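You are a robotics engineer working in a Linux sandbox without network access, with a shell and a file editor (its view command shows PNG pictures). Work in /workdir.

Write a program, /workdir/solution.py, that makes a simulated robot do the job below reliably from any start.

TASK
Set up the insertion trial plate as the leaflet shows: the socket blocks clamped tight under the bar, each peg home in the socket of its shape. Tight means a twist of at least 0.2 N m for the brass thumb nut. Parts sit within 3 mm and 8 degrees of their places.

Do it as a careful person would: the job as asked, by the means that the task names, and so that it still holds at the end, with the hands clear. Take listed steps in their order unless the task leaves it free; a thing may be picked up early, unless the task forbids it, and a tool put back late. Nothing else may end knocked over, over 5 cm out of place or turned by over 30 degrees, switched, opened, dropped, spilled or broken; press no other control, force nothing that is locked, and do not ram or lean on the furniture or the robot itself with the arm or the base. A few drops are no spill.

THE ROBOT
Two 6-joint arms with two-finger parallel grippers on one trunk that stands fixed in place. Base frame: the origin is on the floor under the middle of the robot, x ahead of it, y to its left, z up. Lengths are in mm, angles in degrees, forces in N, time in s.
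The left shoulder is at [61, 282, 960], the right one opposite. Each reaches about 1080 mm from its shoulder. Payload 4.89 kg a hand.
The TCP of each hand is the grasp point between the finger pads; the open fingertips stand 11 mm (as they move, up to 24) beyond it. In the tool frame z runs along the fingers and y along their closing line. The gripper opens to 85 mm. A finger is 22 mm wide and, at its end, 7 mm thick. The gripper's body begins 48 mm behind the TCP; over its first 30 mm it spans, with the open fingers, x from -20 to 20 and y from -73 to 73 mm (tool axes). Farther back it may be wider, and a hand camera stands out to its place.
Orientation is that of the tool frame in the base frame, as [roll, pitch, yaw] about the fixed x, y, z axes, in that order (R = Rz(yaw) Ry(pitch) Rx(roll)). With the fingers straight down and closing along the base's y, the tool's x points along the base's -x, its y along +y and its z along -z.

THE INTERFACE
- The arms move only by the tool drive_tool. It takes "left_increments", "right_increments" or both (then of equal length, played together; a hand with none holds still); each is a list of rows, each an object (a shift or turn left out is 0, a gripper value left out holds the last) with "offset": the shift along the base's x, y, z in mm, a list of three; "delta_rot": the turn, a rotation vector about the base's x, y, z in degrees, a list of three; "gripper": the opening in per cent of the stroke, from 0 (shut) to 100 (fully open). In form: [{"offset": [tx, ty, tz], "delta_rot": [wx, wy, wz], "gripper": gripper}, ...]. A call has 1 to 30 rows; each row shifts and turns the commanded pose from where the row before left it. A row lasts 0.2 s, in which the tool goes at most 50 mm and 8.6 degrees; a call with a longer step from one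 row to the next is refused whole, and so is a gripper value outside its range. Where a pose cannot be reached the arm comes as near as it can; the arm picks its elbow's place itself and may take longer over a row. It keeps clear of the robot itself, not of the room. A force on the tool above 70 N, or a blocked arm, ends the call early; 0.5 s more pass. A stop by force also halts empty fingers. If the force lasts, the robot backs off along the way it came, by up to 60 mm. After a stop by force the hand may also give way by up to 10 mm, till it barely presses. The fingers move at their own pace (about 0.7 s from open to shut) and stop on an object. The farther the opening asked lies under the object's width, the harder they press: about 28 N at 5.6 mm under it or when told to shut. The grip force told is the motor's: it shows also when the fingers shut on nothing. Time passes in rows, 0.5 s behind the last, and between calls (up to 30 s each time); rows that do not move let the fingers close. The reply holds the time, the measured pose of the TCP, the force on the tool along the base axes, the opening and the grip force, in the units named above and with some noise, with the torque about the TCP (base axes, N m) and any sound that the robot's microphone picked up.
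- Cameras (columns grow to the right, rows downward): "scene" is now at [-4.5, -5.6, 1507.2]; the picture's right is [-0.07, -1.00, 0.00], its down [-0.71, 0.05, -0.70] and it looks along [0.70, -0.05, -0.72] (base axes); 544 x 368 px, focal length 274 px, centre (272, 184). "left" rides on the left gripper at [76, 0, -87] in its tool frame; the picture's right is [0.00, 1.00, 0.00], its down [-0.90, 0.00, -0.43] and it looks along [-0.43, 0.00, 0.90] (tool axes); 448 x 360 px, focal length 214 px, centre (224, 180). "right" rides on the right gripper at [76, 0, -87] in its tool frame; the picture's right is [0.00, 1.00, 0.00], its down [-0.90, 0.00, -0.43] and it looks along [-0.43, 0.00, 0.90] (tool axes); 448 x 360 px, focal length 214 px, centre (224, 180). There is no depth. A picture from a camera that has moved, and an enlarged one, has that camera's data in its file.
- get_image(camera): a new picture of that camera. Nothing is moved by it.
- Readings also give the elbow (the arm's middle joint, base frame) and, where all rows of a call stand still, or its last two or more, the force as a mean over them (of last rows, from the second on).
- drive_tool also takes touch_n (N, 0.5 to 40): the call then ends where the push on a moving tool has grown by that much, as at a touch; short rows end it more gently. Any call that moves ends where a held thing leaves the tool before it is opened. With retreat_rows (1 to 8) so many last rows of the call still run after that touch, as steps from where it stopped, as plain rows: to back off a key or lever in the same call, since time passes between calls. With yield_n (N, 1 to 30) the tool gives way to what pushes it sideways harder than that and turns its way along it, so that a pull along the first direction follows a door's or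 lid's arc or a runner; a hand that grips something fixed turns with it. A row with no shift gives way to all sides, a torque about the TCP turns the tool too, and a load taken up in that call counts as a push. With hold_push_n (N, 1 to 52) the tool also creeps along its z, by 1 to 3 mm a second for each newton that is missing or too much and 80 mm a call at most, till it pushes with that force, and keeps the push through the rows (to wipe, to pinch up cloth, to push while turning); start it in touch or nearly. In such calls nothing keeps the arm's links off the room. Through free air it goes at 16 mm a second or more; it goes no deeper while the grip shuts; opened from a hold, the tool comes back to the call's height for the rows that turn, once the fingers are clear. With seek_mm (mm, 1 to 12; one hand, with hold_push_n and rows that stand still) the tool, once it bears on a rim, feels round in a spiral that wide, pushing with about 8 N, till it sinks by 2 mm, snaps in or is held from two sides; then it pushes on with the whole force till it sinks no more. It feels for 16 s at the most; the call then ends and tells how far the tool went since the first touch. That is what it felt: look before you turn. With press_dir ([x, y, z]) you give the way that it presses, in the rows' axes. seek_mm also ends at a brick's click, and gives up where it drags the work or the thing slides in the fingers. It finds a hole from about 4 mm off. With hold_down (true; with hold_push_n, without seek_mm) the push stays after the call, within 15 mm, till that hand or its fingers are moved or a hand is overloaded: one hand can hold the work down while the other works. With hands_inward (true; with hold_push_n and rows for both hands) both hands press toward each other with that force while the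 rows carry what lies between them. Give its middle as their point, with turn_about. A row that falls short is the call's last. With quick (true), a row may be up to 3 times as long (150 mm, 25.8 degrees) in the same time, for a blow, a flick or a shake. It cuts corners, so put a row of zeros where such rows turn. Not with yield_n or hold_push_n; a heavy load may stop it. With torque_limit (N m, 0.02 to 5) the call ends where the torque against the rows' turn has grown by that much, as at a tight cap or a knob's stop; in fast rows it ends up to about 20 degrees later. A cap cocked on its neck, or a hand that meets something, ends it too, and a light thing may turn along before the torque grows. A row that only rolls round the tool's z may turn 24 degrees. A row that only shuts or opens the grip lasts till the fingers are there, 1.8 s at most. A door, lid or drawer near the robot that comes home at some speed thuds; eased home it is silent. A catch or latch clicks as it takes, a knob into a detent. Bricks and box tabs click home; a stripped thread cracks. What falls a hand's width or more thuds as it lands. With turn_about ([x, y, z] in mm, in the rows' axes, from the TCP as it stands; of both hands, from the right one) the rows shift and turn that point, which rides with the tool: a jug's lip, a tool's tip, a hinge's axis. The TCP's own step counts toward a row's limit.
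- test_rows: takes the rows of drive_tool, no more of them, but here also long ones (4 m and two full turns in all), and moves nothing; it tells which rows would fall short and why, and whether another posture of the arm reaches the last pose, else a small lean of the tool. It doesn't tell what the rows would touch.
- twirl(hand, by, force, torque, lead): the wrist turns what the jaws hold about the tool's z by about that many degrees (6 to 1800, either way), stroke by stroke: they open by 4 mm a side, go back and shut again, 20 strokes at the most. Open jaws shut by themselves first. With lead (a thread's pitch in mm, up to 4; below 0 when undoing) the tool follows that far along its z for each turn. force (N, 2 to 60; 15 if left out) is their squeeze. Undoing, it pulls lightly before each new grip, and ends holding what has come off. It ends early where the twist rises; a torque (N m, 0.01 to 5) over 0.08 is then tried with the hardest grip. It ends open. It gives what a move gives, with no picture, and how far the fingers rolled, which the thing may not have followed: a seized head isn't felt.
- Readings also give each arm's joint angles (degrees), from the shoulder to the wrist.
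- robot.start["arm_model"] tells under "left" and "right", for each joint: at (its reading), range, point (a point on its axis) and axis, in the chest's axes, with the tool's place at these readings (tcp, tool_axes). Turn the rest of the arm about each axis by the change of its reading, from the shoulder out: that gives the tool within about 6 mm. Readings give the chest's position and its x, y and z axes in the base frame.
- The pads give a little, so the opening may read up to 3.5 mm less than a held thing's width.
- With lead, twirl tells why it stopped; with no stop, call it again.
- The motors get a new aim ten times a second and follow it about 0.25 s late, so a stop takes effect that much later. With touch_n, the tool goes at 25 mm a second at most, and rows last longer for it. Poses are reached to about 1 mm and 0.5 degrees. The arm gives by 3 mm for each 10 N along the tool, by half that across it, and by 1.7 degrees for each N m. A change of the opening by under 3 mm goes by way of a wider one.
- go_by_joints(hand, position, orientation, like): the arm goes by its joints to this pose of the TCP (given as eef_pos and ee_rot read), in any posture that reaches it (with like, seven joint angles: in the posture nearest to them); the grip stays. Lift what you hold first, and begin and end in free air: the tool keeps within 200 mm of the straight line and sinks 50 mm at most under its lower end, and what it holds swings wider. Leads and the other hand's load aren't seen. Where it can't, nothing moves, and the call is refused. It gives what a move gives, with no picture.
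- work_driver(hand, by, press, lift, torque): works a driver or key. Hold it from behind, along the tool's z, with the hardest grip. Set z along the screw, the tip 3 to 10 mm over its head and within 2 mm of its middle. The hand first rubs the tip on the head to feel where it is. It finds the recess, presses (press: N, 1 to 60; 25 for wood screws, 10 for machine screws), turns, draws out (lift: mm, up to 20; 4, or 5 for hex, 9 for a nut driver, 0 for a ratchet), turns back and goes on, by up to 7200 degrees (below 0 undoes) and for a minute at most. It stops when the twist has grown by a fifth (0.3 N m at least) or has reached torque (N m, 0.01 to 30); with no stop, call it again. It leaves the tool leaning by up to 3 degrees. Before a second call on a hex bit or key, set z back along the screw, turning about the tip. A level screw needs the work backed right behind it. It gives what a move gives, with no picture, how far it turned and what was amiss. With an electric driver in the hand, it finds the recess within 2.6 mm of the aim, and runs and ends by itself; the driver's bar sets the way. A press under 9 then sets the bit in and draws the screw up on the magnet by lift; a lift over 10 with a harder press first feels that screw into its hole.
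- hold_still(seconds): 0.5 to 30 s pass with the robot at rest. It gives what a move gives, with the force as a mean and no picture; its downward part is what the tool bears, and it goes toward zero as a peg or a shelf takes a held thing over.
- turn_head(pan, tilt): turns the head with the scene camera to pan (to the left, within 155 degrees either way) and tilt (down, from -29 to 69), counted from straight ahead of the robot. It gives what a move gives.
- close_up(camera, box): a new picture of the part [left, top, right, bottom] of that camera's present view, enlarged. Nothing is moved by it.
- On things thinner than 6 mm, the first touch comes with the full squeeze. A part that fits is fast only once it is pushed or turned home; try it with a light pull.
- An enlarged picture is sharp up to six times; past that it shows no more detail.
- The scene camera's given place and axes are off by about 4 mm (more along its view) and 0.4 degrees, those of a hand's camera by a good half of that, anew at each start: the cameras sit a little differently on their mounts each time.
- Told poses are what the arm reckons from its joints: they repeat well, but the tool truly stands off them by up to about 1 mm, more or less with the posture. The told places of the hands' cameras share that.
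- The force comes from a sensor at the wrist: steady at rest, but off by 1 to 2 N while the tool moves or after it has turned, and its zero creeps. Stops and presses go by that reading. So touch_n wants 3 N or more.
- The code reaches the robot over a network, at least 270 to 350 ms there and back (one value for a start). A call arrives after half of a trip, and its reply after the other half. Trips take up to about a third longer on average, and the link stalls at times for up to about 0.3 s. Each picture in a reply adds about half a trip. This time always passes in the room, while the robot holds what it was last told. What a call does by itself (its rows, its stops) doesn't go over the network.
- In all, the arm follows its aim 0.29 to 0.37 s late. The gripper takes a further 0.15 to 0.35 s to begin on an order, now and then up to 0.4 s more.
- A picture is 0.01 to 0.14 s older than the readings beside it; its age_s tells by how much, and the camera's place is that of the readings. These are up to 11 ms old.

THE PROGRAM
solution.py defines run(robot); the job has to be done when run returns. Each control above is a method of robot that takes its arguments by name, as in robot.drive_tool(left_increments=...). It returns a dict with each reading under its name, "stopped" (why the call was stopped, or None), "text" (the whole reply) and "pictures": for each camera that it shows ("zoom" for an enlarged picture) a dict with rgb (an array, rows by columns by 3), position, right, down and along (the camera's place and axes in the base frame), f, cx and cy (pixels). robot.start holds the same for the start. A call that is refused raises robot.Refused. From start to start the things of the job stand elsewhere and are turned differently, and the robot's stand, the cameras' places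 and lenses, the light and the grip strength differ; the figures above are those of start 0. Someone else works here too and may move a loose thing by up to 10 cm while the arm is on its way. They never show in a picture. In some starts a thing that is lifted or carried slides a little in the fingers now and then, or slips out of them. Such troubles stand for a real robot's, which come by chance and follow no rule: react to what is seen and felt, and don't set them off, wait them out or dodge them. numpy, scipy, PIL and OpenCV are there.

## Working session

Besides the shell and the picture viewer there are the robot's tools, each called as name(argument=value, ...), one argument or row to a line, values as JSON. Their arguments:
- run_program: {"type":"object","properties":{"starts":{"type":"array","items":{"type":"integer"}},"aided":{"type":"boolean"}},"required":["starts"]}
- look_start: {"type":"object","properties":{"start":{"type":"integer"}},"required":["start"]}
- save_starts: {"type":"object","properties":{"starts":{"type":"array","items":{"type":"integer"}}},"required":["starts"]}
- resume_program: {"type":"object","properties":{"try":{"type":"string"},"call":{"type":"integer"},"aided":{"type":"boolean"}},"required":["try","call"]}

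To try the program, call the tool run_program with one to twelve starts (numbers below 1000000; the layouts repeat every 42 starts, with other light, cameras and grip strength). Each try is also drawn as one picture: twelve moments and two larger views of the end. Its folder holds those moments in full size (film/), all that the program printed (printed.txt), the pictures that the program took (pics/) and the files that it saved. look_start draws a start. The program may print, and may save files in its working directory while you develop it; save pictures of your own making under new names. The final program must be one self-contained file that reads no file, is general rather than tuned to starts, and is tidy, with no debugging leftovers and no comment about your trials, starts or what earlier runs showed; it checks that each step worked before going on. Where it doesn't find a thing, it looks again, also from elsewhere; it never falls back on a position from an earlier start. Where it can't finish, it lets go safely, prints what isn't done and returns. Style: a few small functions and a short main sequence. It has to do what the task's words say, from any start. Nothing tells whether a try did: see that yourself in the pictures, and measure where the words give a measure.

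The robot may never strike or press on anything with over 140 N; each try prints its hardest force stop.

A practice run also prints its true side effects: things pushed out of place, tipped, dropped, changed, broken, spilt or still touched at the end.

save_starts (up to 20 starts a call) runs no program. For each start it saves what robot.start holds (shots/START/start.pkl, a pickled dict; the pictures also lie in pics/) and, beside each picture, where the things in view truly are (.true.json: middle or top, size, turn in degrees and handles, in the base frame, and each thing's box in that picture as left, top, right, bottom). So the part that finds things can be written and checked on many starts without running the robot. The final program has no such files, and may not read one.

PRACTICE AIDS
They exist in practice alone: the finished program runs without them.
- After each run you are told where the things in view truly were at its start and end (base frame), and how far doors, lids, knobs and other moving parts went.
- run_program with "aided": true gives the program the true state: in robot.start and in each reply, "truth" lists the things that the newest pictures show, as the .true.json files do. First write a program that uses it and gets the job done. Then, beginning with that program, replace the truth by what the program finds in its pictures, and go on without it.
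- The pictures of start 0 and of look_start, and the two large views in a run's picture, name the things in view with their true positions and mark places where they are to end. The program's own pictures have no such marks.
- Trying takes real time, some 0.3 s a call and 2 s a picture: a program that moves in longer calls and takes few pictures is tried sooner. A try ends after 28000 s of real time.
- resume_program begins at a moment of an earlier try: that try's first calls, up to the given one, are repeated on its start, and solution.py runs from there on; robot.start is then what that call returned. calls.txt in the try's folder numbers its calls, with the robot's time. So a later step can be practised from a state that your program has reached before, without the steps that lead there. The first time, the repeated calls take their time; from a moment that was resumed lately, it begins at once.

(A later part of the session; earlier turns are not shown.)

```bash
cd /workdir && cat src/c_arm.py && cat src/g_main.py && cat src/x9.py
```

```text
# ------------------------------------------------------------------ the arms

HANDS = ("left", "right")
SIDE = {"left": 1, "right": -1}
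ARM_LENGTH, WRIST_LIMIT, STROKE = 812.0, 168.0, 85.0
TRAVEL_Z = TABLE_Z + 92     # nothing on the table but the leaflet reaches this high
STILL = [{}, {}]


class Mishap(Exception):
    """A step didn't work; it may be tried anew."""


def shoulder(hand):
    return np.array([60.0, 420 * SIDE[hand], 960])


def posture(hand, tools):
    """For tool poses: the distance from shoulder to wrist, the wrist's height,
    the heading of the arm, and the angle of its last joint."""
    across, along = tools[..., :3, 0], tools[..., :3, 2]
    pivot = tools[..., :3, 3] - 242 * along - shoulder(hand)
    distance = np.maximum(np.linalg.norm(pivot[..., :2], axis=-1), 140)
    heading = np.arctan2(pivot[..., 1], pivot[..., 0]) + SIDE[hand] * np.arcsin(133 / distance)
    ahead = np.stack([np.cos(heading), np.sin(heading), 0 * heading], -1)
    link = unit(np.cross(along, np.cross(Z, ahead)))
    wrist = pivot - 100 * link
    twist = np.arctan2((np.cross(link, across) * along).sum(-1), -(across * link).sum(-1))
    length = np.hypot((wrist * ahead).sum(-1), wrist[..., 2])
    return length, shoulder(hand)[2] + wrist[..., 2], np.degrees(heading), np.degrees(twist)


def reachable(hand, tools):
    length, height, _, twist = posture(hand, tools)
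    return (length > 300) & (length < ARM_LENGTH) & (height > TABLE_Z + 135) & (abs(twist) < WRIST_LIMIT)


def lean_of(tool):
    """The level rotation vector that leans a tool which points straight down into this one."""
    axis = np.cross(-Z, tool[:3, 2])
    return unit(axis) * np.degrees(np.arctan2(np.linalg.norm(axis), -tool[2, 2]))


def yaw_of(hand, tool):
    """The tool's turn about the vertical, counted the way round that its last joint goes."""
    upright = turn(-lean_of(tool)) @ tool
    yaw = np.degrees(np.arctan2(-upright[1, 0], -upright[0, 0]))
    expected = sum(posture(hand, tool)[2:])
    return expected + (yaw - expected + 180) % 360 - 180


def tool_pose(position, lean=(0, 0, 0), yaw=0):
    return shift(position) @ turn(lean) @ turn(yaw * Z) @ turn(180 * Y)


def poses_between(hand, start, end, step):
    """Poses along a straight line, turning the way that keeps the last joint in its range."""
    a, b = (np.concatenate([pose[:3, 3], lean_of(pose), [yaw_of(hand, pose)]]) for pose in (start, end))
    angle = np.linalg.norm((b - a)[3:5]) + abs(b[6] - a[6])
    count = int(max(np.linalg.norm((b - a)[:3]) / step, angle / 8) + 1)
    return [tool_pose(s[:3], s[3:6], s[6]) for s in np.linspace(a, b, count + 1)]


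def viewpoint(hand, point, height, yaw):
    """A tool pose at this height from which the open hand's camera sees the point, or None."""
    outward = unit((point - shoulder(hand)) * [1, 1, 0])
    for lean in (0, 10, 20, 30, 40):
        tool = tool_pose([0, 0, height], lean * np.cross(outward, Z), yaw)
        eye, ray = apply(tool, MOUNT[:3, 3]), tool[:3, :3] @ [-0.36, 0, 1]
        tool = shift(point - eye - ray * (point[2] - eye[2]) / ray[2]) @ tool
        if reachable(hand, tool):
            return tool
    return None


def zoom(robot, camera, whole, point, radius):
    """An enlarged part of the whole view of this camera that shows at least radius around the point."""
    extent = whole.size * np.clip(radius * whole.scale(point) / whole.size[1], 1 / 12, 1 / 2)
    centre = np.clip(whole.project(point), extent, whole.size - extent)
    box = np.round([*(centre - extent), *(centre + extent)]).astype(int).tolist()
    return robot.close_up(camera=camera, box=box)["pictures"]["zoom"]


class Arm:
    def __init__(self, robot, hand):
        self.robot, self.hand = robot, hand
        self.mount, self.offset = MOUNT, np.eye(4)  # the camera on the hand; the hand from its told pose
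        self.load = self.load_pose = self.load_width = None     # the held part; its pose in the tool frame
        self.lens = robot.start["pictures"][hand]
        self.note(robot.start)

    def note(self, reply):
        self.told = shift(reply[self.hand + "_eef_pos"])
        self.told[:3, :3] = Rotation.from_euler("xyz", reply[self.hand + "_ee_rot"], degrees=True).as_matrix()
        self.opening = reply[self.hand + "_opening"]
        self.force = np.array(reply[self.hand + "_force"])
        return reply.get("stopped")

    @property
    def tool(self):
        return self.told @ self.offset

    def drive(self, rows, **options):
        """Plays rows of drive_tool. Returns why they were stopped, or None."""
        for begin in range(0, len(rows), 30):
            stopped = self.note(self.robot.drive_tool(**{self.hand + "_increments": rows[begin:begin + 30]}, **options))
            if stopped:
                return stopped
        return None

    def move(self, waypoints, step=45.0, **options):
        rows = []
        for start, end in zip([self.tool] + waypoints, waypoints):
            poses = poses_between(self.hand, start, end, step) @ inv(self.offset)
            rows += [{"offset": (b[:3, 3] - a[:3, 3]).tolist(), "delta_rot": rotvec_between(a, b).tolist()}
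                     for a, b in zip(poses, poses[1:])]
        return self.drive(rows + STILL, **options)

    def set_opening(self, opening):
        self.drive([{"gripper": float(np.clip(100 * opening / STROKE, 0, 100))}])

    def twirl(self, by, torque):
        """Turns the nut between the fingers. Returns how far, and why it stopped early."""
        reply = self.robot.twirl(hand=self.hand, by=float(by), torque=torque, lead=THREAD_PITCH)
        return reply.get("fingers rolled", 0), self.note(reply) or ""

    @property
    def solids(self):
        return hand_solids(self.opening, fingertip(self.opening))

    def outline(self):
        """The corners of the hand and of what it holds, in the tool frame."""
        corners = [solid.corners for solid in self.solids]
        return np.vstack(corners + ([apply(self.load_pose, self.load.shape.corners)] if self.load else []))

    def picture(self, point, radius):
        picture = zoom(self.robot, self.hand, View(self.lens, self.tool @ self.mount), point, radius)
        self.told = told_camera(picture) @ inv(MOUNT)
        return picture

    def look(self, point, radius, things):
        """A view of what lies within radius of the point, but not behind the hand or these things."""
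        picture = self.picture(point, radius)
        view = View(picture, self.tool @ self.mount)
        view.cover(self.solids[:-3], self.tool)
        for thing in things:
            view.cover(thing.shape.solids, thing.pose)
        return view

    def calibrate(self):
        """Finds the camera's true place on the hand from the open fingers."""
        pictures = [self.picture(apply(self.tool, [5, 47 * side, -8]), 22) for side in (-1, 1)]
        score, mount = fit_mount(pictures)
        if score > 0.3:
            self.mount = mount
        return score > 0.3


def run(robot):
    bench = Bench(robot)
    worked, fewest, patience = attempt(calibrate, bench), np.inf, PATIENCE
    while undone(bench) and patience:
        worked = attempt(next_step if worked else recover, bench)
        patience = PATIENCE if len(undone(bench)) < fewest else patience - 1
        fewest = min(fewest, len(undone(bench)))
    if not attempt(withdraw, bench):
        attempt(withdraw, bench)
    left = [name for name, _ in undone(bench)]
    print("Not done: " + ", ".join(left) if left else "The plate is set up.")

def setup(robot):
    bench=Bench(robot)
    for arm in bench.arms.values(): bench.travel(arm, raised(arm.tool, 60))
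    calibrate(bench)
    V=head_views(bench); find_mat(bench,V)
    bar=[t for t in robot.get_image(camera="scene")["truth"] if "bar" in t["name"]][0]
    bench.plate.pose=shift(round((bar["centre"][0]-864)/50)*50+837,bar["centre"][1],752)
    for arm in bench.arms.values(): sight_plate(bench,arm,bench.plate.pose)
    align(V,bench.plate); find_leaflet(bench,V)
    for p in bench.parts[:7]: p.pose=raised(p.goal,0.3*(p.shape is NUT))
    return bench
def yaws(bench,arm):
    R=bench.robot; Y={}
    whole=View(arm.lens,arm.tool@arm.mount)
    for r in (R.close_up(camera=arm.hand,box=[0,0,448,360]),R.close_up(camera="scene",box=[190,140,350,250])):
        for t in r["truth"]:
            if "nut" in t["name"]: Y["L" if t["centre"][1]>bench.plate.pose[1,3] else "R"]=t["yaw"]
    return " ".join("%s%d"%kv for kv in sorted(Y.items()))


def both(bench,rows,**opt):
    r=bench.robot.drive_tool(**{h+"_increments":rows[h] for h in HANDS},**opt)
    for arm in bench.arms.values(): arm.note(r)
    return r
def rows_to(arm,tool,n):
    a=arm.tool; rv=rotvec_between(a,tool); P=[shift(a[:3,3]+(tool-a)[:3,3]*k/n)@turn(rv*k/n)@shift(-a[:3,3])@a@inv(arm.offset) for k in range(n+1)]
    return [{"offset":(b[:3,3]-a[:3,3]).tolist(),"delta_rot":rotvec_between(a,b).tolist()} for a,b in zip(P,P[1:])]
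def yy(bench):
    Y={}
    for h in HANDS:
        for t in bench.robot.close_up(camera=h,box=[0,0,448,360])["truth"]:
            if "nut" in t["name"]: Y["L" if t["centre"][1]>bench.plate.pose[1,3] else "R"]=t["yaw"]
    return " ".join("%s%d"%kv for kv in sorted(Y.items()))
def run(robot):
    bench=setup(robot); N=dict(zip(HANDS,bench.nuts)); A=bench.arms
    for h in HANDS:
        arm=A[h]; bench.travel(arm,grip_on(h,N[h])); arm.set_opening(35); lower(arm,raised(grip_on(h,N[h]),25)); confirm(bench,arm,N[h]); lower(arm,grip_on(h,N[h]))
    print("CURVE before",yy(bench))
    def stroke(n,hands=HANDS,half=40,**opt):
        both(bench,{h:rows_to(A[h],grip_on(h,N[h])@turn(-half*Z),10) for h in HANDS})
        both(bench,{h:[{"gripper":0}] for h in HANDS}); S={h:A[h].tool for h in HANDS}
        r=both(bench,{h:rows_to(A[h],grip_on(h,N[h])@turn(half*Z),n) if h in hands else [{}]*n for h in HANDS},**opt)
        rolled=[round(angle_between(S[h],A[h].tool)) for h in HANDS]
        both(bench,{h:[{"gripper":33/.85}] for h in HANDS})
        print("CURVE",n,opt,rolled,"T",[r[h+"_torque"][2] for h in HANDS],[round(float(np.linalg.norm(r[h+"_force"])),1) for h in HANDS],(r["stopped"] or "")[:50],yy(bench))
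    for _ in range(10): stroke(10)
    for _ in range(5): stroke(28)
    for _ in range(2): stroke(4)
    for _ in range(2): stroke(28)
    for q in (.2,.24,.28):
        for h in HANDS: stroke(20,[h],torque_limit=q)
    for _ in range(2): stroke(28)
    robot.hold_still(seconds=30); print("CURVE rest",yy(bench))
```

```bash
cd /workdir && cat src/d_bench.py
```

```text
# ------------------------------------------------------------------ the bench

TABLE_X, TABLE_Y = (556, 1100), (-720, 640)
PAINTS = {  # hue, saturation and brightness (that of the mat is 1), each from, to
    "red": ((340, 370), (0.5, 1), (0.2, 9)),
    "orange": ((10, 32), (0.55, 1), (0.2, 9)),
    "brass": ((28, 64), (0.33, 1), (0.2, 9)),
    "yellow": ((32, 62), (0.55, 1), (0.3, 9)),
    "green": ((105, 170), (0.42, 1), (0.12, 9)),
    "purple": ((238, 305), (0.38, 1), (0.2, 9)),
    "black": ((0, 360), (0, 0.6), (0, 0.36)),
}
GOOD_MATCH, SURE_MATCH = 0.25, 0.45
MARGINS = {1: np.inf, 2: 3.0, 3: 1.0, 5: 0.6, 9: 0.4}   # the cost of the hand coming nearer than so many mm


@dataclass(eq=False)
class Thing:
    name: str
    shape: Shape
    paint: str = None           # the steel pegs have none
    seat: "Thing" = None        # what it is fitted to
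    place: np.ndarray = None    # its pose there, in the frame of the seat
    depth: float = 0.0          # how far above its place it first meets the seat
    thread: float = 0.0         # how much of that way it has to be screwed down
    pose: np.ndarray = None     # where it is, if that is known
    last: np.ndarray = None     # where it was last seen or let go, once it has been lost

    @property
    def goal(self):
        return self.seat.pose @ self.place

    @property
    def middle(self):
        return self.shape.middle(self.pose)

    @property
    def upright(self):
        return self.shape.is_upright(self.pose)

    @property
    def home(self):
        if self.pose is None or self.seat.pose is None:
            return False
        return self.is_near(raised(self.goal, np.clip(self.pose[2, 3] - self.goal[2, 3], 0, self.thread)), 4, 6)

    def is_near(self, pose, distance, angle):
        pose = self.shape.nearest_twin(pose, self.pose)
        return (np.linalg.norm(self.shape.middle(pose) - self.middle) < distance
                and angle_between(pose, self.pose) < angle + 15 * (self.shape is NUT))

    def lose(self):
        self.pose, self.last = None, self.last if self.pose is None else self.pose

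    def distance(self, points):
        local = apply(inv(self.pose), points)
        return np.min([solid.distance(local) for solid in self.shape.solids], 0)


class Relief:
    """The height of the things on the table, in cells of 1 mm."""
    CORNER, SIZE = np.array([400, -900]), np.array([900, 1800])

    def __init__(self, things):
        self.heights = np.zeros(self.SIZE, np.float32)
        for thing in things:
            for solid in thing.shape.solids:
                cells = self.cells(apply(thing.pose, solid.corners))
                (x0, y0), (x1, y1) = cells.min(0), cells.max(0) + 1
                feet = grid(np.arange(x0, x1), np.arange(y0, y1), [TABLE_Z]) + [*self.CORNER, 0]
                enter, leave = solid.crossing(*(apply(inv(thing.pose), feet + z * Z) for z in (0, 500)))
                patch = self.heights[x0:x1, y0:y1]
                patch[:] = np.maximum(patch, ((TABLE_Z + 500 * leave) * (enter < leave)).reshape(patch.shape))
            for outline, floor in thing.shape.pockets * thing.upright:
                corners = apply(thing.pose, Prism(outline, floor, floor).corners[:len(outline)])
                self.fill(self.heights, corners, corners[:, 2].mean())

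    def cells(self, points):
        return np.clip(points[..., :2] - self.CORNER + 0.5, 0, self.SIZE - 1).astype(np.int32)

    def fill(self, layer, corners, value):
        return cv2.fillConvexPoly(layer, self.cells(corners)[:, ::-1].copy(), float(value))

    def read(self, layer, points):
        return layer.take(self.cells(points) @ [self.SIZE[1], 1])

    @cached_property
    def ground(self):
        return np.maximum(cv2.erode(self.heights, disc(2)), TABLE_Z)

    @cached_property
    def padded(self):
        return {margin: cv2.dilate(self.heights, disc(margin)) + margin for margin in MARGINS}

    def rests(self, points, spots):
        """Where, over each spot, the origin of a body with these points comes to rest."""
        heights = self.read(self.ground, spots[:, None, :2] + points[:, :2]) - points[:, 2]
        return np.column_stack([spots[:, :2], heights.max(1)])

    def misfit(self, points):
        """How far a body with these points is sunk in the things or floats above them."""
        return abs((self.read(self.ground, points) - points[:, 2]).max())

    def cost(self, tool, width):
        """The cost of the hand coming as near to the things as it does at this pose."""
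        points = apply(tool, hand_points(width))
        cells = self.cells(points) @ [self.SIZE[1], 1]
        return sum(cost for margin, cost in MARGINS.items() if (points[:, 2] < self.padded[margin].take(cells)).any())


class Bench:
    """The two arms, and what is known of the things on the table."""

    def __init__(self, robot):
        self.robot = robot
        self.arms = {hand: Arm(robot, hand) for hand in HANDS}
        self.plate, self.holder = Thing("plate", PLATE), Thing("peg holder", HOLDER, "orange")
        self.leaflet = Thing("leaflet", LEAFLET)
        self.blocks = [Thing(f"{colour} block", BLOCKS[colour], colour, self.plate,
                             shift(POCKET_X - 11, y, -POCKET_DEPTH) @ turn(-90 * Z), POCKET_DEPTH)
                       for (colour, _), y in zip(LEAFLET_ORDER, POCKET_YS)]
        level = TONGUE_HEIGHT - POCKET_DEPTH
        self.bar = Thing("bar", BAR, "black", self.plate, shift(STUD_X, 0, level) @ turn(90 * Z), STUD_HEIGHT - level)
        level += BAR_HEIGHT
        self.nuts = [Thing(f"{hand} nut", NUT, "brass", self.plate, shift(STUD_X, y, level), STUD_HEIGHT - level,
                           THREAD_START) for hand, y in zip(HANDS, STUD_YS)]
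        self.clamped, self.mat = False, None    # mat: the corners of the work surface
        self.pegs = [Thing(f"{name} peg", PEGS[name], None, block, shift(0, 0, BLOCK_HEIGHT - SOCKET_DEPTH), SOCKET_DEPTH)
                     for (_, name), block in zip(LEAFLET_ORDER, self.blocks)]
        self.parts = self.blocks + [self.bar] + self.nuts + self.pegs

    def known(self, *but):
        things = [self.plate, self.holder, self.leaflet] + self.parts
        return [thing for thing in things if thing.pose is not None and thing not in but]

    def missing(self, among=None):
        return [thing for thing in among or [self.holder] + self.parts if thing.pose is None]

    def loose(self):
        return [part for part in self.parts if part.pose is not None and not part.home]

    def aloft(self, arm, tool):
        """The pose over this one at which the hand and its load pass above the things."""
        outline = arm.outline()
        tool = raised(tool, max(0, TRAVEL_Z - apply(tool, outline)[:, 2].min()))
        inward = unit((shoulder(arm.hand) - tool[:3, 3]) * [1, 1, 0])
        for _ in range(40):
            if self.leaflet.pose is not None and self.leaflet.distance(apply(tool, outline)).min() < 1:
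                tool = shift(-3 * X) @ tool
            elif posture(arm.hand, tool)[0] > ARM_LENGTH:
                tool = shift(3 * inward) @ tool
            else:
                break
        return tool

    def travel(self, arm, target):
        """Straight up out of the things, and then to above the target."""
        start = self.aloft(arm, arm.tool)
        rise = [raised(arm.tool, min(start[2, 3] - arm.tool[2, 3], 40))]
        path = poses_between(arm.hand, start, self.aloft(arm, target), 42)
        stopped = arm.move(rise + [self.aloft(arm, pose) for pose in path], 49)
        if stopped:
            raise Mishap(f"the {arm.hand} arm was stopped: {stopped}")

    def park(self, hand):
        rest = tool_pose([430, 590 * SIDE[hand], 1020])
        if np.linalg.norm((self.arms[hand].tool - rest)[:3, 3]) > 20:
            self.travel(self.arms[hand], rest)

    def go_over(self, hand, target):
        """Parks the other arm and takes this one, with open fingers, to above the target."""
        self.park(HANDS[hand == HANDS[0]])
        arm = self.arms[hand]
        self.travel(arm, target)
        if arm.opening < STROKE - 3:
            arm.set_opening(STROKE)
        return arm

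    def views_of(self, point, radius, height=TRAVEL_Z + 15, yaws=(-65, 0, 65), hand=None):
        """Views of the point, by default from the hand on its side, so far as that can get there."""
        hand = hand or HANDS[int(point[1] < 0)]
        tools = [tool for tool in (viewpoint(hand, point, height, yaw) for yaw in yaws) if tool is not None]
        return [self.go_over(hand, tool).look(point, radius, self.known(self.plate, self.holder)) for tool in tools]

    def explain(self, views):
        """Takes what is known out of the views."""
        for view, thing in product(views, self.known()):
            if thing is self.leaflet:
                view.cover(thing.shape.solids, thing.pose)
            else:
                view.explain(thing.shape, thing.pose)


# ------------------------------------------------------------------ finding things


def head_views(bench):
    for hand in HANDS:
        bench.park(hand)
    bench.robot.turn_head(pan=0, tilt=44)
    whole = bench.robot.get_image(camera="scene")["pictures"]["scene"]
    centres = [np.array([775, y, TABLE_Z + 20]) for y in (380, -40, -460)]
    pictures = [zoom(bench.robot, "scene", View(whole, told_camera(whole)), at, 205) for at in centres]
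    return [View(picture, told_camera(picture)) for picture in pictures]


def hand_views(bench):
    centres = [np.array([x, y, TABLE_Z]) for y in (450, 150, -150, -450) for x in (700, 920)]
    return [view for at in centres for view in bench.views_of(at, 190, TABLE_Z + 260, [0])]


def near_views(bench):
    """Views of the places around which things were lost."""
    centres = []
    for thing in bench.missing():
        if thing.last is not None and all(np.linalg.norm((thing.last[:3, 3] - at)[:2]) > 90 for at in centres):
            centres.append(np.append(thing.last[:2, 3], TABLE_Z))
    return [view for at in centres for view in bench.views_of(at, 190, TABLE_Z + 230)]


def table_map(views, xs, ys, z):
    """The table seen from above, as hue, saturation and brightness (the usual one is 1); NaN where unseen."""
    points = grid(xs, ys, [z])
    rgb = np.full((len(points), 3), np.nan, np.float32)
    for view in views:
        rows, cols, seen = view.lookup(points)
        rgb[seen] = view.smooth[rows[seen], cols[seen]]
    hsv = cv2.cvtColor(np.nan_to_num(rgb)[None], cv2.COLOR_RGB2HSV)[0] + 0 * rgb
    hsv[:, 2] /= np.nanmedian(hsv[:, 2])
    return points.reshape(len(xs), len(ys), 3), hsv.reshape(len(xs), len(ys), 3)


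def blobs(points, mask):
    """The points of each connected patch of the mask."""
    mask = cv2.morphologyEx(mask.astype(np.uint8), cv2.MORPH_CLOSE, np.ones((3, 3)))
    count, labels = cv2.connectedComponents(cv2.morphologyEx(mask, cv2.MORPH_OPEN, np.ones((3, 3))))
    return [points[labels == label] for label in range(1, count)]


def sight_plate(bench, arm, rough):
    """The plate's x, y and turn as this hand sees it, or None. As the hand turns, the plate seems
    to move by as much as the hand stands off its told pose; that is corrected too."""
    poses, shifts = [rough @ turn(yaw * Z) for yaw in span(2.5, 0.5)], grid(span(26, 2), span(26, 2), [0])
    seen, terms = [], [0.2 * np.eye(4)[2:]]
    for view in bench.views_of(apply(rough, 60 * SIDE[arm.hand] * Y), 150, yaws=(-90, 0, 90), hand=arm.hand):
        score, pose = settle(PLATE, [view], search(PLATE, [view], poses, shifts, 1.2)[0][1])
        if score > GOOD_MATCH:
            seen.append(pose)
            terms.append(np.hstack([np.eye(2), -(view.camera @ inv(arm.mount))[:2, :2]]))
    if not seen:
        return None
    x, y, *offset = np.linalg.lstsq(np.vstack(terms), np.ravel([(0, 0)] + [pose[:2, 3] for pose in seen]), None)[0]
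    arm.offset = arm.offset @ shift(*offset, 0)
    return np.array([x, y, np.mean([np.degrees(pose[1, 0]) for pose in seen])])


def find_plate(bench, views):
    level = TABLE_Z + PLATE_HEIGHT
    poses = [shift(850, 0, level) @ turn(yaw * Z) for yaw in span(15, 1.5)]
    rough = search(PLATE, views, poses, grid(span(150, 4), span(300, 4), [0]), 2.5)[0][1]
    sights = [sight for arm in bench.arms.values() if (sight := sight_plate(bench, arm, rough)) is not None]
    if sights:
        x, y, yaw = np.mean(sights, 0)
        bench.plate.pose = shift(x, y, level) @ turn(yaw * Z)


def align(views, plate):
    """Shifts the views so that they show the plate where the hand's close look has found it."""
    seen = search(PLATE, views, [plate.pose], grid(span(26, 1), span(26, 1), [0]), 1.2)[0][1]
    for view in views:
        view.camera = shift((plate.pose - seen)[:3, 3]) @ view.camera


def find_mat(bench, views):
    """It is the big patch of the most usual colour."""
    points, hsv = table_map(views, np.arange(480, TABLE_X[1], 4), np.arange(*TABLE_Y, 4), TABLE_Z)
    tint = hsv[..., 1:2] * np.stack([np.cos(np.radians(hsv[..., 0])), np.sin(np.radians(hsv[..., 0]))], -1)
    usual = np.nanmedian(tint[points[..., 0] > 650], 0)
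    alike = (np.linalg.norm(tint - usual, axis=2) < 0.35 * np.linalg.norm(usual)) & (hsv[..., 2] > 0.6)
    patch = max(blobs(points, alike), key=len)
    bench.mat = cv2.convexHull(patch[:, :2].astype(np.float32))[:, 0]


def find_leaflet(bench, views):
    """Its foot is a line with white behind it but not before it; from there it leans back."""
    points, hsv = table_map(views, np.arange(780, 1260, 3), np.arange(*TABLE_Y, 3), TABLE_Z)
    pale = hsv[..., 2] * (1 - hsv[..., 1])
    white = np.nan_to_num(np.clip(pale / np.nanmedian(pale) - 1.1, 0, 0.4))
    white[bench.plate.distance(points + [-12, 0, 6]) < 12] = 0
    foot, found = np.zeros((161, 161), np.float32), []
    foot[75:80, 10:151], foot[81:86, 10:151] = -1, 1
    for yaw in span(20, 0.5):
        contrast = cv2.filter2D(white, -1, cv2.warpAffine(foot, cv2.getRotationMatrix2D((80, 80), yaw, 1), foot.shape))
        found.append((contrast.max(), shift(points.reshape(-1, 3)[contrast.argmax()]) @ turn(yaw * Z)))
    bench.leaflet.pose = max(found, key=first)[1] @ turn(25 * Y)


def painted_spots(views, thing):
    """Where the views show patches of the thing's colour, those of about its size first."""
    points, hsv = table_map(views, np.arange(*TABLE_X, 2), np.arange(*TABLE_Y, 2), TABLE_Z + 12)
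    (low, high), *others = PAINTS[thing.paint]
    mask = (hsv[..., 0] - low) % 360 <= high - low
    for channel, (low, high) in enumerate(others, 1):
        mask &= (hsv[..., channel] >= low) & (hsv[..., channel] <= high)
    length, width, height = np.ptp(thing.shape.solids[0].corners, axis=0)
    area = max(length, width) * (min(length, width) + height)
    sized = [(abs(np.log(4 * len(patch) / area)), patch.mean(0)) for patch in blobs(points, mask)]
    return [spot for misfit, spot in sorted(sized, key=first) if misfit < 1.5]


def peg_spots(bench, views, attitudes):
    """Where the views show something like a peg in one of these attitudes, the clearest first."""
    relief, found = Relief(bench.known(bench.leaflet)), []
    bench.explain(views)
    for centre in grid(np.arange(*TABLE_X, 45), np.arange(*TABLE_Y, 45), [TABLE_Z]):
        showing = [view for view in views if view.lookup(centre[None] + 10 * Z)[2].all()]
        spots = spots_around(centre, 21, 3)
        spots = spots[bench.leaflet.distance(spots) > 10]
        off_mat = cv2.pointPolygonTest(bench.mat, centre[:2], True) < -5
        for pose in [ANY_PEG.resting(attitude) for attitude in attitudes if showing and len(spots)]:
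            shifts = relief.rests(apply(pose, ANY_PEG.hull[::3]), spots) - centre
            score, pose = search(ANY_PEG, showing, [shift(centre) @ pose], shifts, 2)[0]
            found.append((score - 0.1 * off_mat, ANY_PEG.middle(pose)))
    spots = []
    for _, spot in sorted(found, key=first, reverse=True)[:400]:
        if all(np.linalg.norm((spot - other)[:2]) > 28 for other in spots):
            spots.append(spot)
    return spots


def unclaimed(bench, spots, margin):
    """Those spots at which no known part is."""
    others = bench.known(bench.plate, bench.holder)
    return [spot for spot in spots if all(other.distance(spot) > margin for other in others)]


def identify(bench, things, views, spot):
    """Which of the things the views show best near the spot, as (match, pose, thing)."""
    bench.explain(views)
    relief, found = Relief(bench.known(bench.leaflet)), []
    for thing in things:
        may_lie, radius = thing.last is not None, 17 + thing.shape.radius(np.eye(4)) / 3
        attitudes = [np.eye(4)] + thing.shape.fallen * may_lie
        score, pose = find(thing.shape, views, relief, spots_around(spot, radius), attitudes)
        found.append((score, pose, thing))
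        if may_lie and score < SURE_MATCH:
            score, pose = find_propped(thing.shape, views, relief, spots_around(spot, radius, 4), pose)
            found.append((score - 0.06 - 0.02 * max(relief.misfit(apply(pose, thing.shape.hull)) - 2, 0), pose, thing))
    return max(found, key=first)


def inspect(bench, things, spot):
    """Takes a close look at the spot. The thing that it shows best, if any, gets its pose."""
    size = max(thing.shape.radius(np.eye(4)) for thing in things)
    views = bench.views_of(spot, min(size + 42, 170))
    if views:
        score, pose, thing = identify(bench, things, views, spot)
        if score > GOOD_MATCH:
            thing.pose = pose


def find_parts(bench, views):
    """Looks closely at the spots where these views may show the missing things."""
    for thing in bench.missing():
        for spot in unclaimed(bench, painted_spots(views, thing), 3)[:4] if thing.paint else []:
            if thing.pose is None:
                inspect(bench, [thing], spot)
    if pegs := bench.missing(bench.pegs):
        may_lie = any(peg.last is not None for peg in pegs)
        spots = peg_spots(bench, views, [np.eye(4)] + ANY_PEG.fallen * may_lie)
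        for spot in unclaimed(bench, spots, 0)[:len(pegs) + 6]:
            if bench.missing(pegs) and unclaimed(bench, [spot], 0):
                inspect(bench, bench.missing(pegs), spot)


def find_again(bench, thing, views, pose):
    """Looks for a thing at this pose, or pushed a little from there. Returns (match, pose)."""
    spots, attitude = spots_around(thing.shape.middle(pose), 14), shift(-pose[:3, 3]) @ pose
    score, pushed = find(thing.shape, views, Relief(bench.known(thing, bench.leaflet)), spots, [attitude])
    return max(settle(thing.shape, views, pose), (score - 0.03, pushed), key=first)


def look_where_last(bench, thing):
    """The thing gets its pose if it is still there, and no other missing peg fits better."""
    views = bench.views_of(thing.shape.middle(thing.last), min(thing.shape.radius(thing.last) + 42, 170), yaws=[0])
    if views:
        bench.explain(views)
        score, pose = find_again(bench, thing, views, thing.last)
        rivals = [peg for peg in bench.missing(bench.pegs) if thing in bench.pegs and peg is not thing]
        if score > max([1.4 * GOOD_MATCH] + [find_again(bench, peg, views, pose)[0] for peg in rivals]):
            thing.pose = pose


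def survey(bench):
    """Finds the missing things: where they last were, else near there, else from the head, else from the hands."""
    lost = [thing for thing in bench.missing() if thing.last is not None and thing.shape.is_upright(thing.last)]
    for thing in sorted(lost, key=lambda thing: thing.last[1, 3]):
        look_where_last(bench, thing)
    for take_views in (near_views, head_views, hand_views):
        views = take_views(bench) if bench.missing(bench.parts) else []
        if views and bench.plate.pose is None:
            find_plate(bench, views)
        if views and bench.plate.pose is not None:
            if take_views is head_views:
                align(views, bench.plate)
            if bench.mat is None:
                find_mat(bench, views)
                find_leaflet(bench, views)
            find_parts(bench, views)
```

```bash
cd /workdir && cat src/a_shapes.py
```

```text
"""Sets up the insertion trial plate: socket blocks, clamp bar, thumb nuts, pegs.

Parts are found by matching the edges of their models to pictures: roughly with
the head camera, then closely with a hand camera. Lengths are in mm, angles in
degrees; a pose is a 4 x 4 matrix in the base frame.
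"""
from dataclasses import dataclass, field
from functools import cache, cached_property
from itertools import product
from operator import itemgetter

import cv2
import numpy as np
from scipy.spatial.transform import Rotation

# ------------------------------------------------------------------ poses

X, Y, Z = np.eye(3)


def shift(*offset):
    pose = np.eye(4)
    pose[:3, 3] = np.ravel(offset)
    return pose


def turn(rotvec):
    pose = np.eye(4)
    pose[:3, :3] = Rotation.from_rotvec(rotvec, degrees=True).as_matrix()
    return pose


def frame(origin, y_axis, z_axis):
    pose = shift(origin)
    pose[:3, :3] = np.column_stack([np.cross(y_axis, z_axis), y_axis, z_axis])
    return pose


def apply(pose, points):
    return np.asarray(points) @ pose[:3, :3].T + pose[:3, 3]


def raised(pose, height):
    return shift(0, 0, height) @ pose


def turn_about(pose, rotvec, point):
    return shift(point) @ turn(rotvec) @ shift(-np.asarray(point)) @ pose


def rotvec_between(start, end):
    return Rotation.from_matrix(end[:3, :3] @ start[:3, :3].T).as_rotvec(degrees=True)


def angle_between(start, end):
    return np.linalg.norm(rotvec_between(start, end))


def unit(vectors):
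    return vectors / np.maximum(np.linalg.norm(vectors, axis=-1, keepdims=True), 1e-9)


def grid(*axes):
    return np.stack(np.meshgrid(*axes, indexing="ij"), -1).reshape(-1, len(axes))


def span(half, step):
    return np.arange(-int(half / step), int(half / step) + 1) * float(step)


inv, first = np.linalg.inv, itemgetter(0)

# ------------------------------------------------------------------ models


def rectangle(x0, x1, y0, y1):
    return np.array([(x0, y0), (x1, y0), (x1, y1), (x0, y1)], float)


def arc(x, y, radius, start, end, pieces):
    angles = np.radians(np.linspace(start, end, pieces + 1))
    return np.column_stack([x + radius * np.cos(angles), y + radius * np.sin(angles)])


def circle(x, y, radius, pieces=24):
    return arc(x, y, radius / np.cos(np.pi / pieces), 0, 360, pieces)[:-1]


def side_normals(outline):
    along = unit(np.roll(outline, -1, 0) - outline)
    return np.column_stack([along[:, 1], -along[:, 0], np.zeros(len(outline))])


def grown(outline, by):
    after = side_normals(outline)[:, :2]
    before = np.roll(after, 1, 0)
    return outline + by * (before + after) / (1 + (before * after).sum(1, keepdims=True))


def edge(start, end, face_a, face_b, step, smooth=False):
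    """Samples of an edge: point, direction, the normals of its two faces, smoothness."""
    start, end = np.array(start, float), np.array(end, float)
    count = max(1, round(np.linalg.norm(end - start) / step))
    points = start + np.outer((np.arange(count) + 0.5) / count, end - start)
    return np.column_stack([points, np.tile([*unit(end - start), *face_a, *face_b, smooth], (count, 1))])


def rim(outline, z, step, up=1, inner=0, outer=0):
    """A level loop of edges; inner and outer tell how far the faces beside it lean outward."""
    def face(side, lean):
        return np.sin(np.radians(lean)) * side + np.cos(np.radians(lean)) * up * Z
    return np.vstack([edge([*a, z], [*b, z], face(side, inner), face(side, outer), step)
                      for a, b, side in zip(outline, np.roll(outline, -1, 0), side_normals(outline))])


def prism_edges(outline, z0, z1, step, chamfer=0.0):
    sides = side_normals(outline)
    edges = [edge([*corner, z0 + chamfer], [*corner, z1 - chamfer], a, b, 1.5 * step, a @ b > 0.8)
             for corner, a, b in zip(outline, np.roll(sides, 1, 0), sides)]
    for z, up in ((z0, -1), (z1, 1)):
        edges.append(rim(outline, z - up * chamfer, step, up, 45 if chamfer else 0, 90))
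        if chamfer:
            edges.append(rim(grown(outline, -chamfer), z, step, up, 0, 45))
    return np.vstack(edges)


class Prism:
    """A convex solid between two heights."""

    def __init__(self, outline, z0, z1):
        sides = side_normals(outline)
        self.normals = np.vstack([sides, Z, -Z])
        self.limits = np.append((sides[:, :2] * outline).sum(1), [z1, -z0])
        self.corners = np.array([[*corner, z] for z in (z0, z1) for corner in outline])

    def distance(self, points):
        return (points @ self.normals.T - self.limits).max(-1)

    def crossing(self, starts, ends, skin=0.0):
        """The shares of the way from each start to its end at which that line enters and leaves it."""
        room = self.limits - skin - starts @ self.normals.T
        rate = (ends - starts) @ self.normals.T + 1e-9
        return np.where(rate < 0, room / rate, 0).max(-1).clip(0), np.where(rate > 0, room / rate, 1).min(-1)


@dataclass(eq=False)
class Shape:
    edges: np.ndarray
    solids: list
    grips: list = field(default_factory=list)   # (point, closing direction, width)
    twins: list = field(default_factory=lambda: [np.eye(4)])   # turns that leave it the same
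    fallen: list = field(default_factory=list)  # turns that lay it on another face
    rough_grips: list = field(default_factory=list)     # only good for moving it on the table
    pockets: list = field(default_factory=list)         # (outline, height of the floor)

    @property
    def corners(self):
        return np.vstack([solid.corners for solid in self.solids])

    @cached_property
    def hull(self):
        """Some points all over it."""
        return np.vstack([self.corners, self.edges[::len(self.edges) // 80 + 1, :3]])

    def middle(self, pose):
        corners = apply(pose, self.corners)
        return (corners.min(0) + corners.max(0)) / 2

    def radius(self, pose):
        """How far it spreads around its middle, seen from above."""
        return np.linalg.norm((apply(pose, self.corners) - self.middle(pose))[:, :2], axis=1).max()

    def symmetry(self, pose):
        """How often it looks the same in a full turn about the vertical."""
        return sum((pose @ twin @ inv(pose))[2, 2] > 0.99 for twin in self.twins)

    def is_upright(self, pose):
        return any((pose @ twin)[2, 2] > 0.98 for twin in self.twins)

    def nearest_twin(self, pose, like):
        return min((pose @ twin for twin in self.twins), key=lambda twin: angle_between(twin, like))

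    def resting(self, attitude):
        """The pose, turned by attitude, with the middle over the origin and the foot at z = 0."""
        corners = apply(attitude, self.corners)
        low, high = corners.min(0), corners.max(0)
        return shift(-(low[0] + high[0]) / 2, -(low[1] + high[1]) / 2, -low[2]) @ attitude

    @cached_property
    def propped(self):
        """Turns that tilt it every way in which it may lie against something, about 20 degrees apart."""
        ups, length = [], np.ptp(self.corners, axis=0)
        for polar in range(0, 181, 20):
            ring = circle(0, 0, 1, max(4, round(18 * np.sin(np.radians(polar)) / 4) * 4))
            for way in unit(ring):
                attitude = turn(polar * np.append(way, 0))
                if (abs(attitude[2, :3]) @ length < 100 and
                        all((up @ twin)[2, :3] @ attitude[2, :3] < 0.98 for up in ups for twin in self.twins)):
                    ups.append(attitude)
        return ups


TABLE_Z = 740.0
PLATE_HEIGHT, POCKET_DEPTH = 12.0, 6.0
POCKET_YS, POCKET_X = (96, 32, -32, -96), 4.0
STUD_YS, STUD_X, STUD_HEIGHT = (146, -146), 27.0, 35.0
BLOCK_HEIGHT, TONGUE_HEIGHT, SOCKET_DEPTH = 34.0, 14.0, 26.0
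BAR_HEIGHT, NUT_HEIGHT, PEG_LENGTH = 12.0, 15.0, 60.0
THREAD_PITCH, THREAD_START = 1.0, 5.9   # a nut meets the thread this far above the bar
GAP = 5.0   # between each open finger and the part
HALF_TURN = turn(180 * Z)
SECTIONS = {
    "arch": np.vstack([[(-8.5, -9), (8.5, -9)], arc(0, 0.5, 8.5, 0, 180, 8)]),
    "oval": np.vstack([arc(6, 0, 6, -90, 90, 6), arc(-6, 0, 6, 90, 270, 6)]),
    "keystone": np.array([(-6, -8), (6, -8), (11, 8), (-11, 8)], float),
    "diamond": np.array([(14, 0), (0, 10), (-14, 0), (0, -10)], float),
}
LEAFLET_ORDER = (("red", "arch"), ("green", "oval"), ("yellow", "keystone"), ("purple", "diamond"))


def plate_shape():
    """Its origin is the middle of the top face; the studs stand on the +x side."""
    outline = rectangle(-49, 49, -162, 162)
    pockets = [rectangle(POCKET_X - 32.45, POCKET_X + 32.45, y - 21.45, y + 21.45) for y in POCKET_YS]
    edges = [rim(loop, 0, 3) for loop in [outline] + pockets]
    edges += [rim(circle(x, y, 4, 12), 0, 3) for x in (-1, -35) for y in STUD_YS]
    edges += [edge([*corner, 6], [*corner, STUD_HEIGHT - 2], a, b, 3, True) for y in STUD_YS
              for ring in [circle(STUD_X, y, 2.98)]
              for corner, a, b in zip(ring, np.roll(side_normals(ring), 1, 0), side_normals(ring))]
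    studs = [Prism(circle(STUD_X, y, 3, 8), 0, STUD_HEIGHT) for y in STUD_YS]
    return Shape(np.vstack(edges), [Prism(outline, -PLATE_HEIGHT, 0)] + studs,
                 pockets=[(pocket, -POCKET_DEPTH) for pocket in pockets])


def block_shape(section):
    """Its origin lies under the socket; the tongue points along +y."""
    tower, tongue = rectangle(-20, 20, -20, 20), rectangle(-20, 20, 20, 42)
    edges = np.vstack([prism_edges(grown(tower, -0.35), 0.5, BLOCK_HEIGHT - 0.1, 3),
                       prism_edges(grown(tongue, -0.4), 0.5, TONGUE_HEIGHT - 0.1, 3)])
    seam = (abs(edges[:, 1] - 20) < 0.5) & (edges[:, 2] < TONGUE_HEIGHT)
    edges = np.vstack([edges[~seam], rim(grown(section, 1.38), BLOCK_HEIGHT, 2)])
    return Shape(edges, [Prism(tower, 0, BLOCK_HEIGHT), Prism(tongue, 0, TONGUE_HEIGHT)],
                 grips=[((0, 0, 22), X, 40), ((0, 0, 24), Y, 40)],
                 fallen=[turn(90 * Y), turn(-90 * Y), turn(90 * X), turn(180 * Y)],
                 rough_grips=[((0, 0, 17), Z, 34), ((0, 11, 8), Y, 62), ((0, 28, 8), X, 40)],
                 pockets=[(grown(section, 1.38), BLOCK_HEIGHT - SOCKET_DEPTH)])


def peg_shape(section):
    sides = side_normals(section)
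    lengths = np.linalg.norm(np.roll(section, -1, 0) - section, axis=1)
    flats = sides[lengths > 8]
    grips = [((0, 0, 48), a, np.ptp(section @ a[:2])) for i, a in enumerate(flats)
             if (flats[i + 1:] @ a < -0.999).any()]
    same = all(np.linalg.norm(section + corner, axis=1).min() < 0.01 for corner in section)
    twins = [np.eye(4), HALF_TURN] if same else [np.eye(4)]
    twins += [shift(0, 0, PEG_LENGTH) @ turn(180 * Y) @ twin for twin in twins]
    faces = [side for side in flats if side[0] > -0.01 and (side[1] > -0.01 or not same)]
    rough_grips = [(across * (width.max() + width.min()) / 2 + z * Z, across, np.ptp(width))
                   for across in np.cross(Z, faces) for width in [section @ across[:2]] for z in (34, 50)]
    rough_grips.append((PEG_LENGTH / 2 * Z, Z, PEG_LENGTH))
    return Shape(prism_edges(section, 0.1, PEG_LENGTH - 0.1, 2, chamfer=1.0), [Prism(section, 0, PEG_LENGTH)],
                 grips, twins, [inv(frame([0, 0, 0], Z, -side)) for side in faces], rough_grips)


def bar_shape():
    beam, handle = rectangle(-158, 158, -7.5, 7.5), rectangle(-22, 22, -7, 7)
    edges = [prism_edges(grown(beam, -0.25), 0.2, BAR_HEIGHT - 0.25, 4),
             prism_edges(grown(handle, -0.3), BAR_HEIGHT, 39.8, 2)]
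    edges += [rim(circle(x, 0, 3.5, 8), BAR_HEIGHT, 3) for x in STUD_YS]
    return Shape(np.vstack(edges), [Prism(beam, 0, BAR_HEIGHT), Prism(handle, BAR_HEIGHT, 40)],
                 grips=[((0, 0, 33), Y, 14)], twins=[np.eye(4), HALF_TURN],
                 fallen=[turn(90 * X)], rough_grips=[((0, 0, 24), X, 44), ((0, 0, 20), Z, 40)])


def nut_shape():
    head, hub = circle(0, 0, 12.4, 32), circle(0, 0, 7.1, 16)
    edges = [prism_edges(head, 5, NUT_HEIGHT, 2.5), prism_edges(hub, 0, 5, 2.5),
             rim(circle(0, 0, 3.8, 16), NUT_HEIGHT, 2), rim(circle(0, 0, 3.8, 16), 0, 2, up=-1)]
    return Shape(np.vstack(edges), [Prism(circle(0, 0, 12.4, 12), 5, NUT_HEIGHT), Prism(circle(0, 0, 7, 8), 0, 5)],
                 grips=[((0, 0, 7.5), X, 25)], twins=[turn(a * Z) for a in range(0, 360, 30)],
                 fallen=[turn(180 * X), turn(90 * X)], rough_grips=[((0, 0, 7.5), Z, NUT_HEIGHT)])


def holder_shape():
    flange, body = rectangle(-106, 106, -25, 25), rectangle(-100, 100, -20, 20)
    pockets = [rectangle(x - 15, x + 15, -15, 15) for x in (-75, -25, 25, 75)]
    edges = [prism_edges(flange, 0, 3, 6), prism_edges(body, 3, 18, 6)] + [rim(pocket, 18, 6) for pocket in pockets]
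    return Shape(np.vstack(edges), [Prism(flange, 0, 3), Prism(body, 0, 18)], twins=[np.eye(4), HALF_TURN],
                 pockets=[(pocket, 4) for pocket in pockets])


def leaflet_shape():
    """The sheet, with a margin, and the room behind it; the origin is the middle of its foot."""
    outline = rectangle(-6, 150, -222, 222)
    return Shape(prism_edges(outline, 0, 305, 10), [Prism(outline, -70, 305)])


def any_peg_shape():
    """A round rod that looks enough like every peg to spot one."""
    section = circle(0, 0, 10, 12)
    return Shape(prism_edges(section, 0, PEG_LENGTH, 3), [Prism(section, 0, PEG_LENGTH)],
                 fallen=[turn(yaw * Z) @ turn(90 * X) for yaw in range(0, 180, 12)])


def pad_marks():
    """The light side faces of the fully open finger pads, in the tool frame."""
    edges = []
    for side in (-1, 1):
        inner, outer, back = side * 44.27, side * 49.38, side * 42.79
        edges += [edge([11, y, -23], [11, y, 4], X, X, 1) for y in (inner, outer)]
        edges += [edge([11, inner + side, z], [11, outer - side, z], X, X, 0.25) for z in (-25.45, 8.6)]
        edges.append(edge([-11, back, -18], [-11, back, 2], X, X, 1))
    return Shape(np.vstack(edges), [])


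PLATE, BAR, NUT = plate_shape(), bar_shape(), nut_shape()
HOLDER, LEAFLET, ANY_PEG, PADS = holder_shape(), leaflet_shape(), any_peg_shape(), pad_marks()
BLOCKS = {colour: block_shape(SECTIONS[name]) for colour, name in LEAFLET_ORDER}
PEGS = {name: peg_shape(section) for name, section in SECTIONS.items()}


def fingertip(opening):
    """How far the fingertips stand beyond the TCP; they swing on an arc."""
    return np.sqrt(57.15 ** 2 - (opening / 2 - 5.7) ** 2) - 32.7


def hand_solids(opening, tip):
    """The fingers, the body, the camera and the wrist, in the tool frame."""
    half, wide = opening / 2, min(opening / 2 + 50, 74)
    finger = [(11, 7.5, 8, 0), (11, 15, 35, 8), (20, 19, 47, 35), (20, min(36, 74 - half), 62, 47)]
    solids = [Prism(rectangle(-x, x, half, half + y) * side, tip - z0, tip - z1)
              for x, y, z0, z1 in finger for side in (1, -1)]
    return solids + [Prism(rectangle(-20, 20, -wide, wide), -78, -48), Prism(rectangle(-40, 40, -70, 70), -150, -78),
                     Prism(rectangle(40, 102, -28, 28), -125, -70), Prism(rectangle(-50, 50, -50, 50), -300, -150)]


@cache
def hand_points(width):
    """Points all through the hand, with its fingers ready to grip this width."""
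    points = []
    for solid in hand_solids(width + 2 * GAP, fingertip(width)):
        low, high = solid.corners.min(0), solid.corners.max(0)
        step = 5 if high[2] > -20 else 11 if high[2] > -140 else 50
        points.append(grid(*(np.linspace(a, b, int((b - a) / step) + 2) for a, b in zip(low, high))))
    return np.vstack(points)
```

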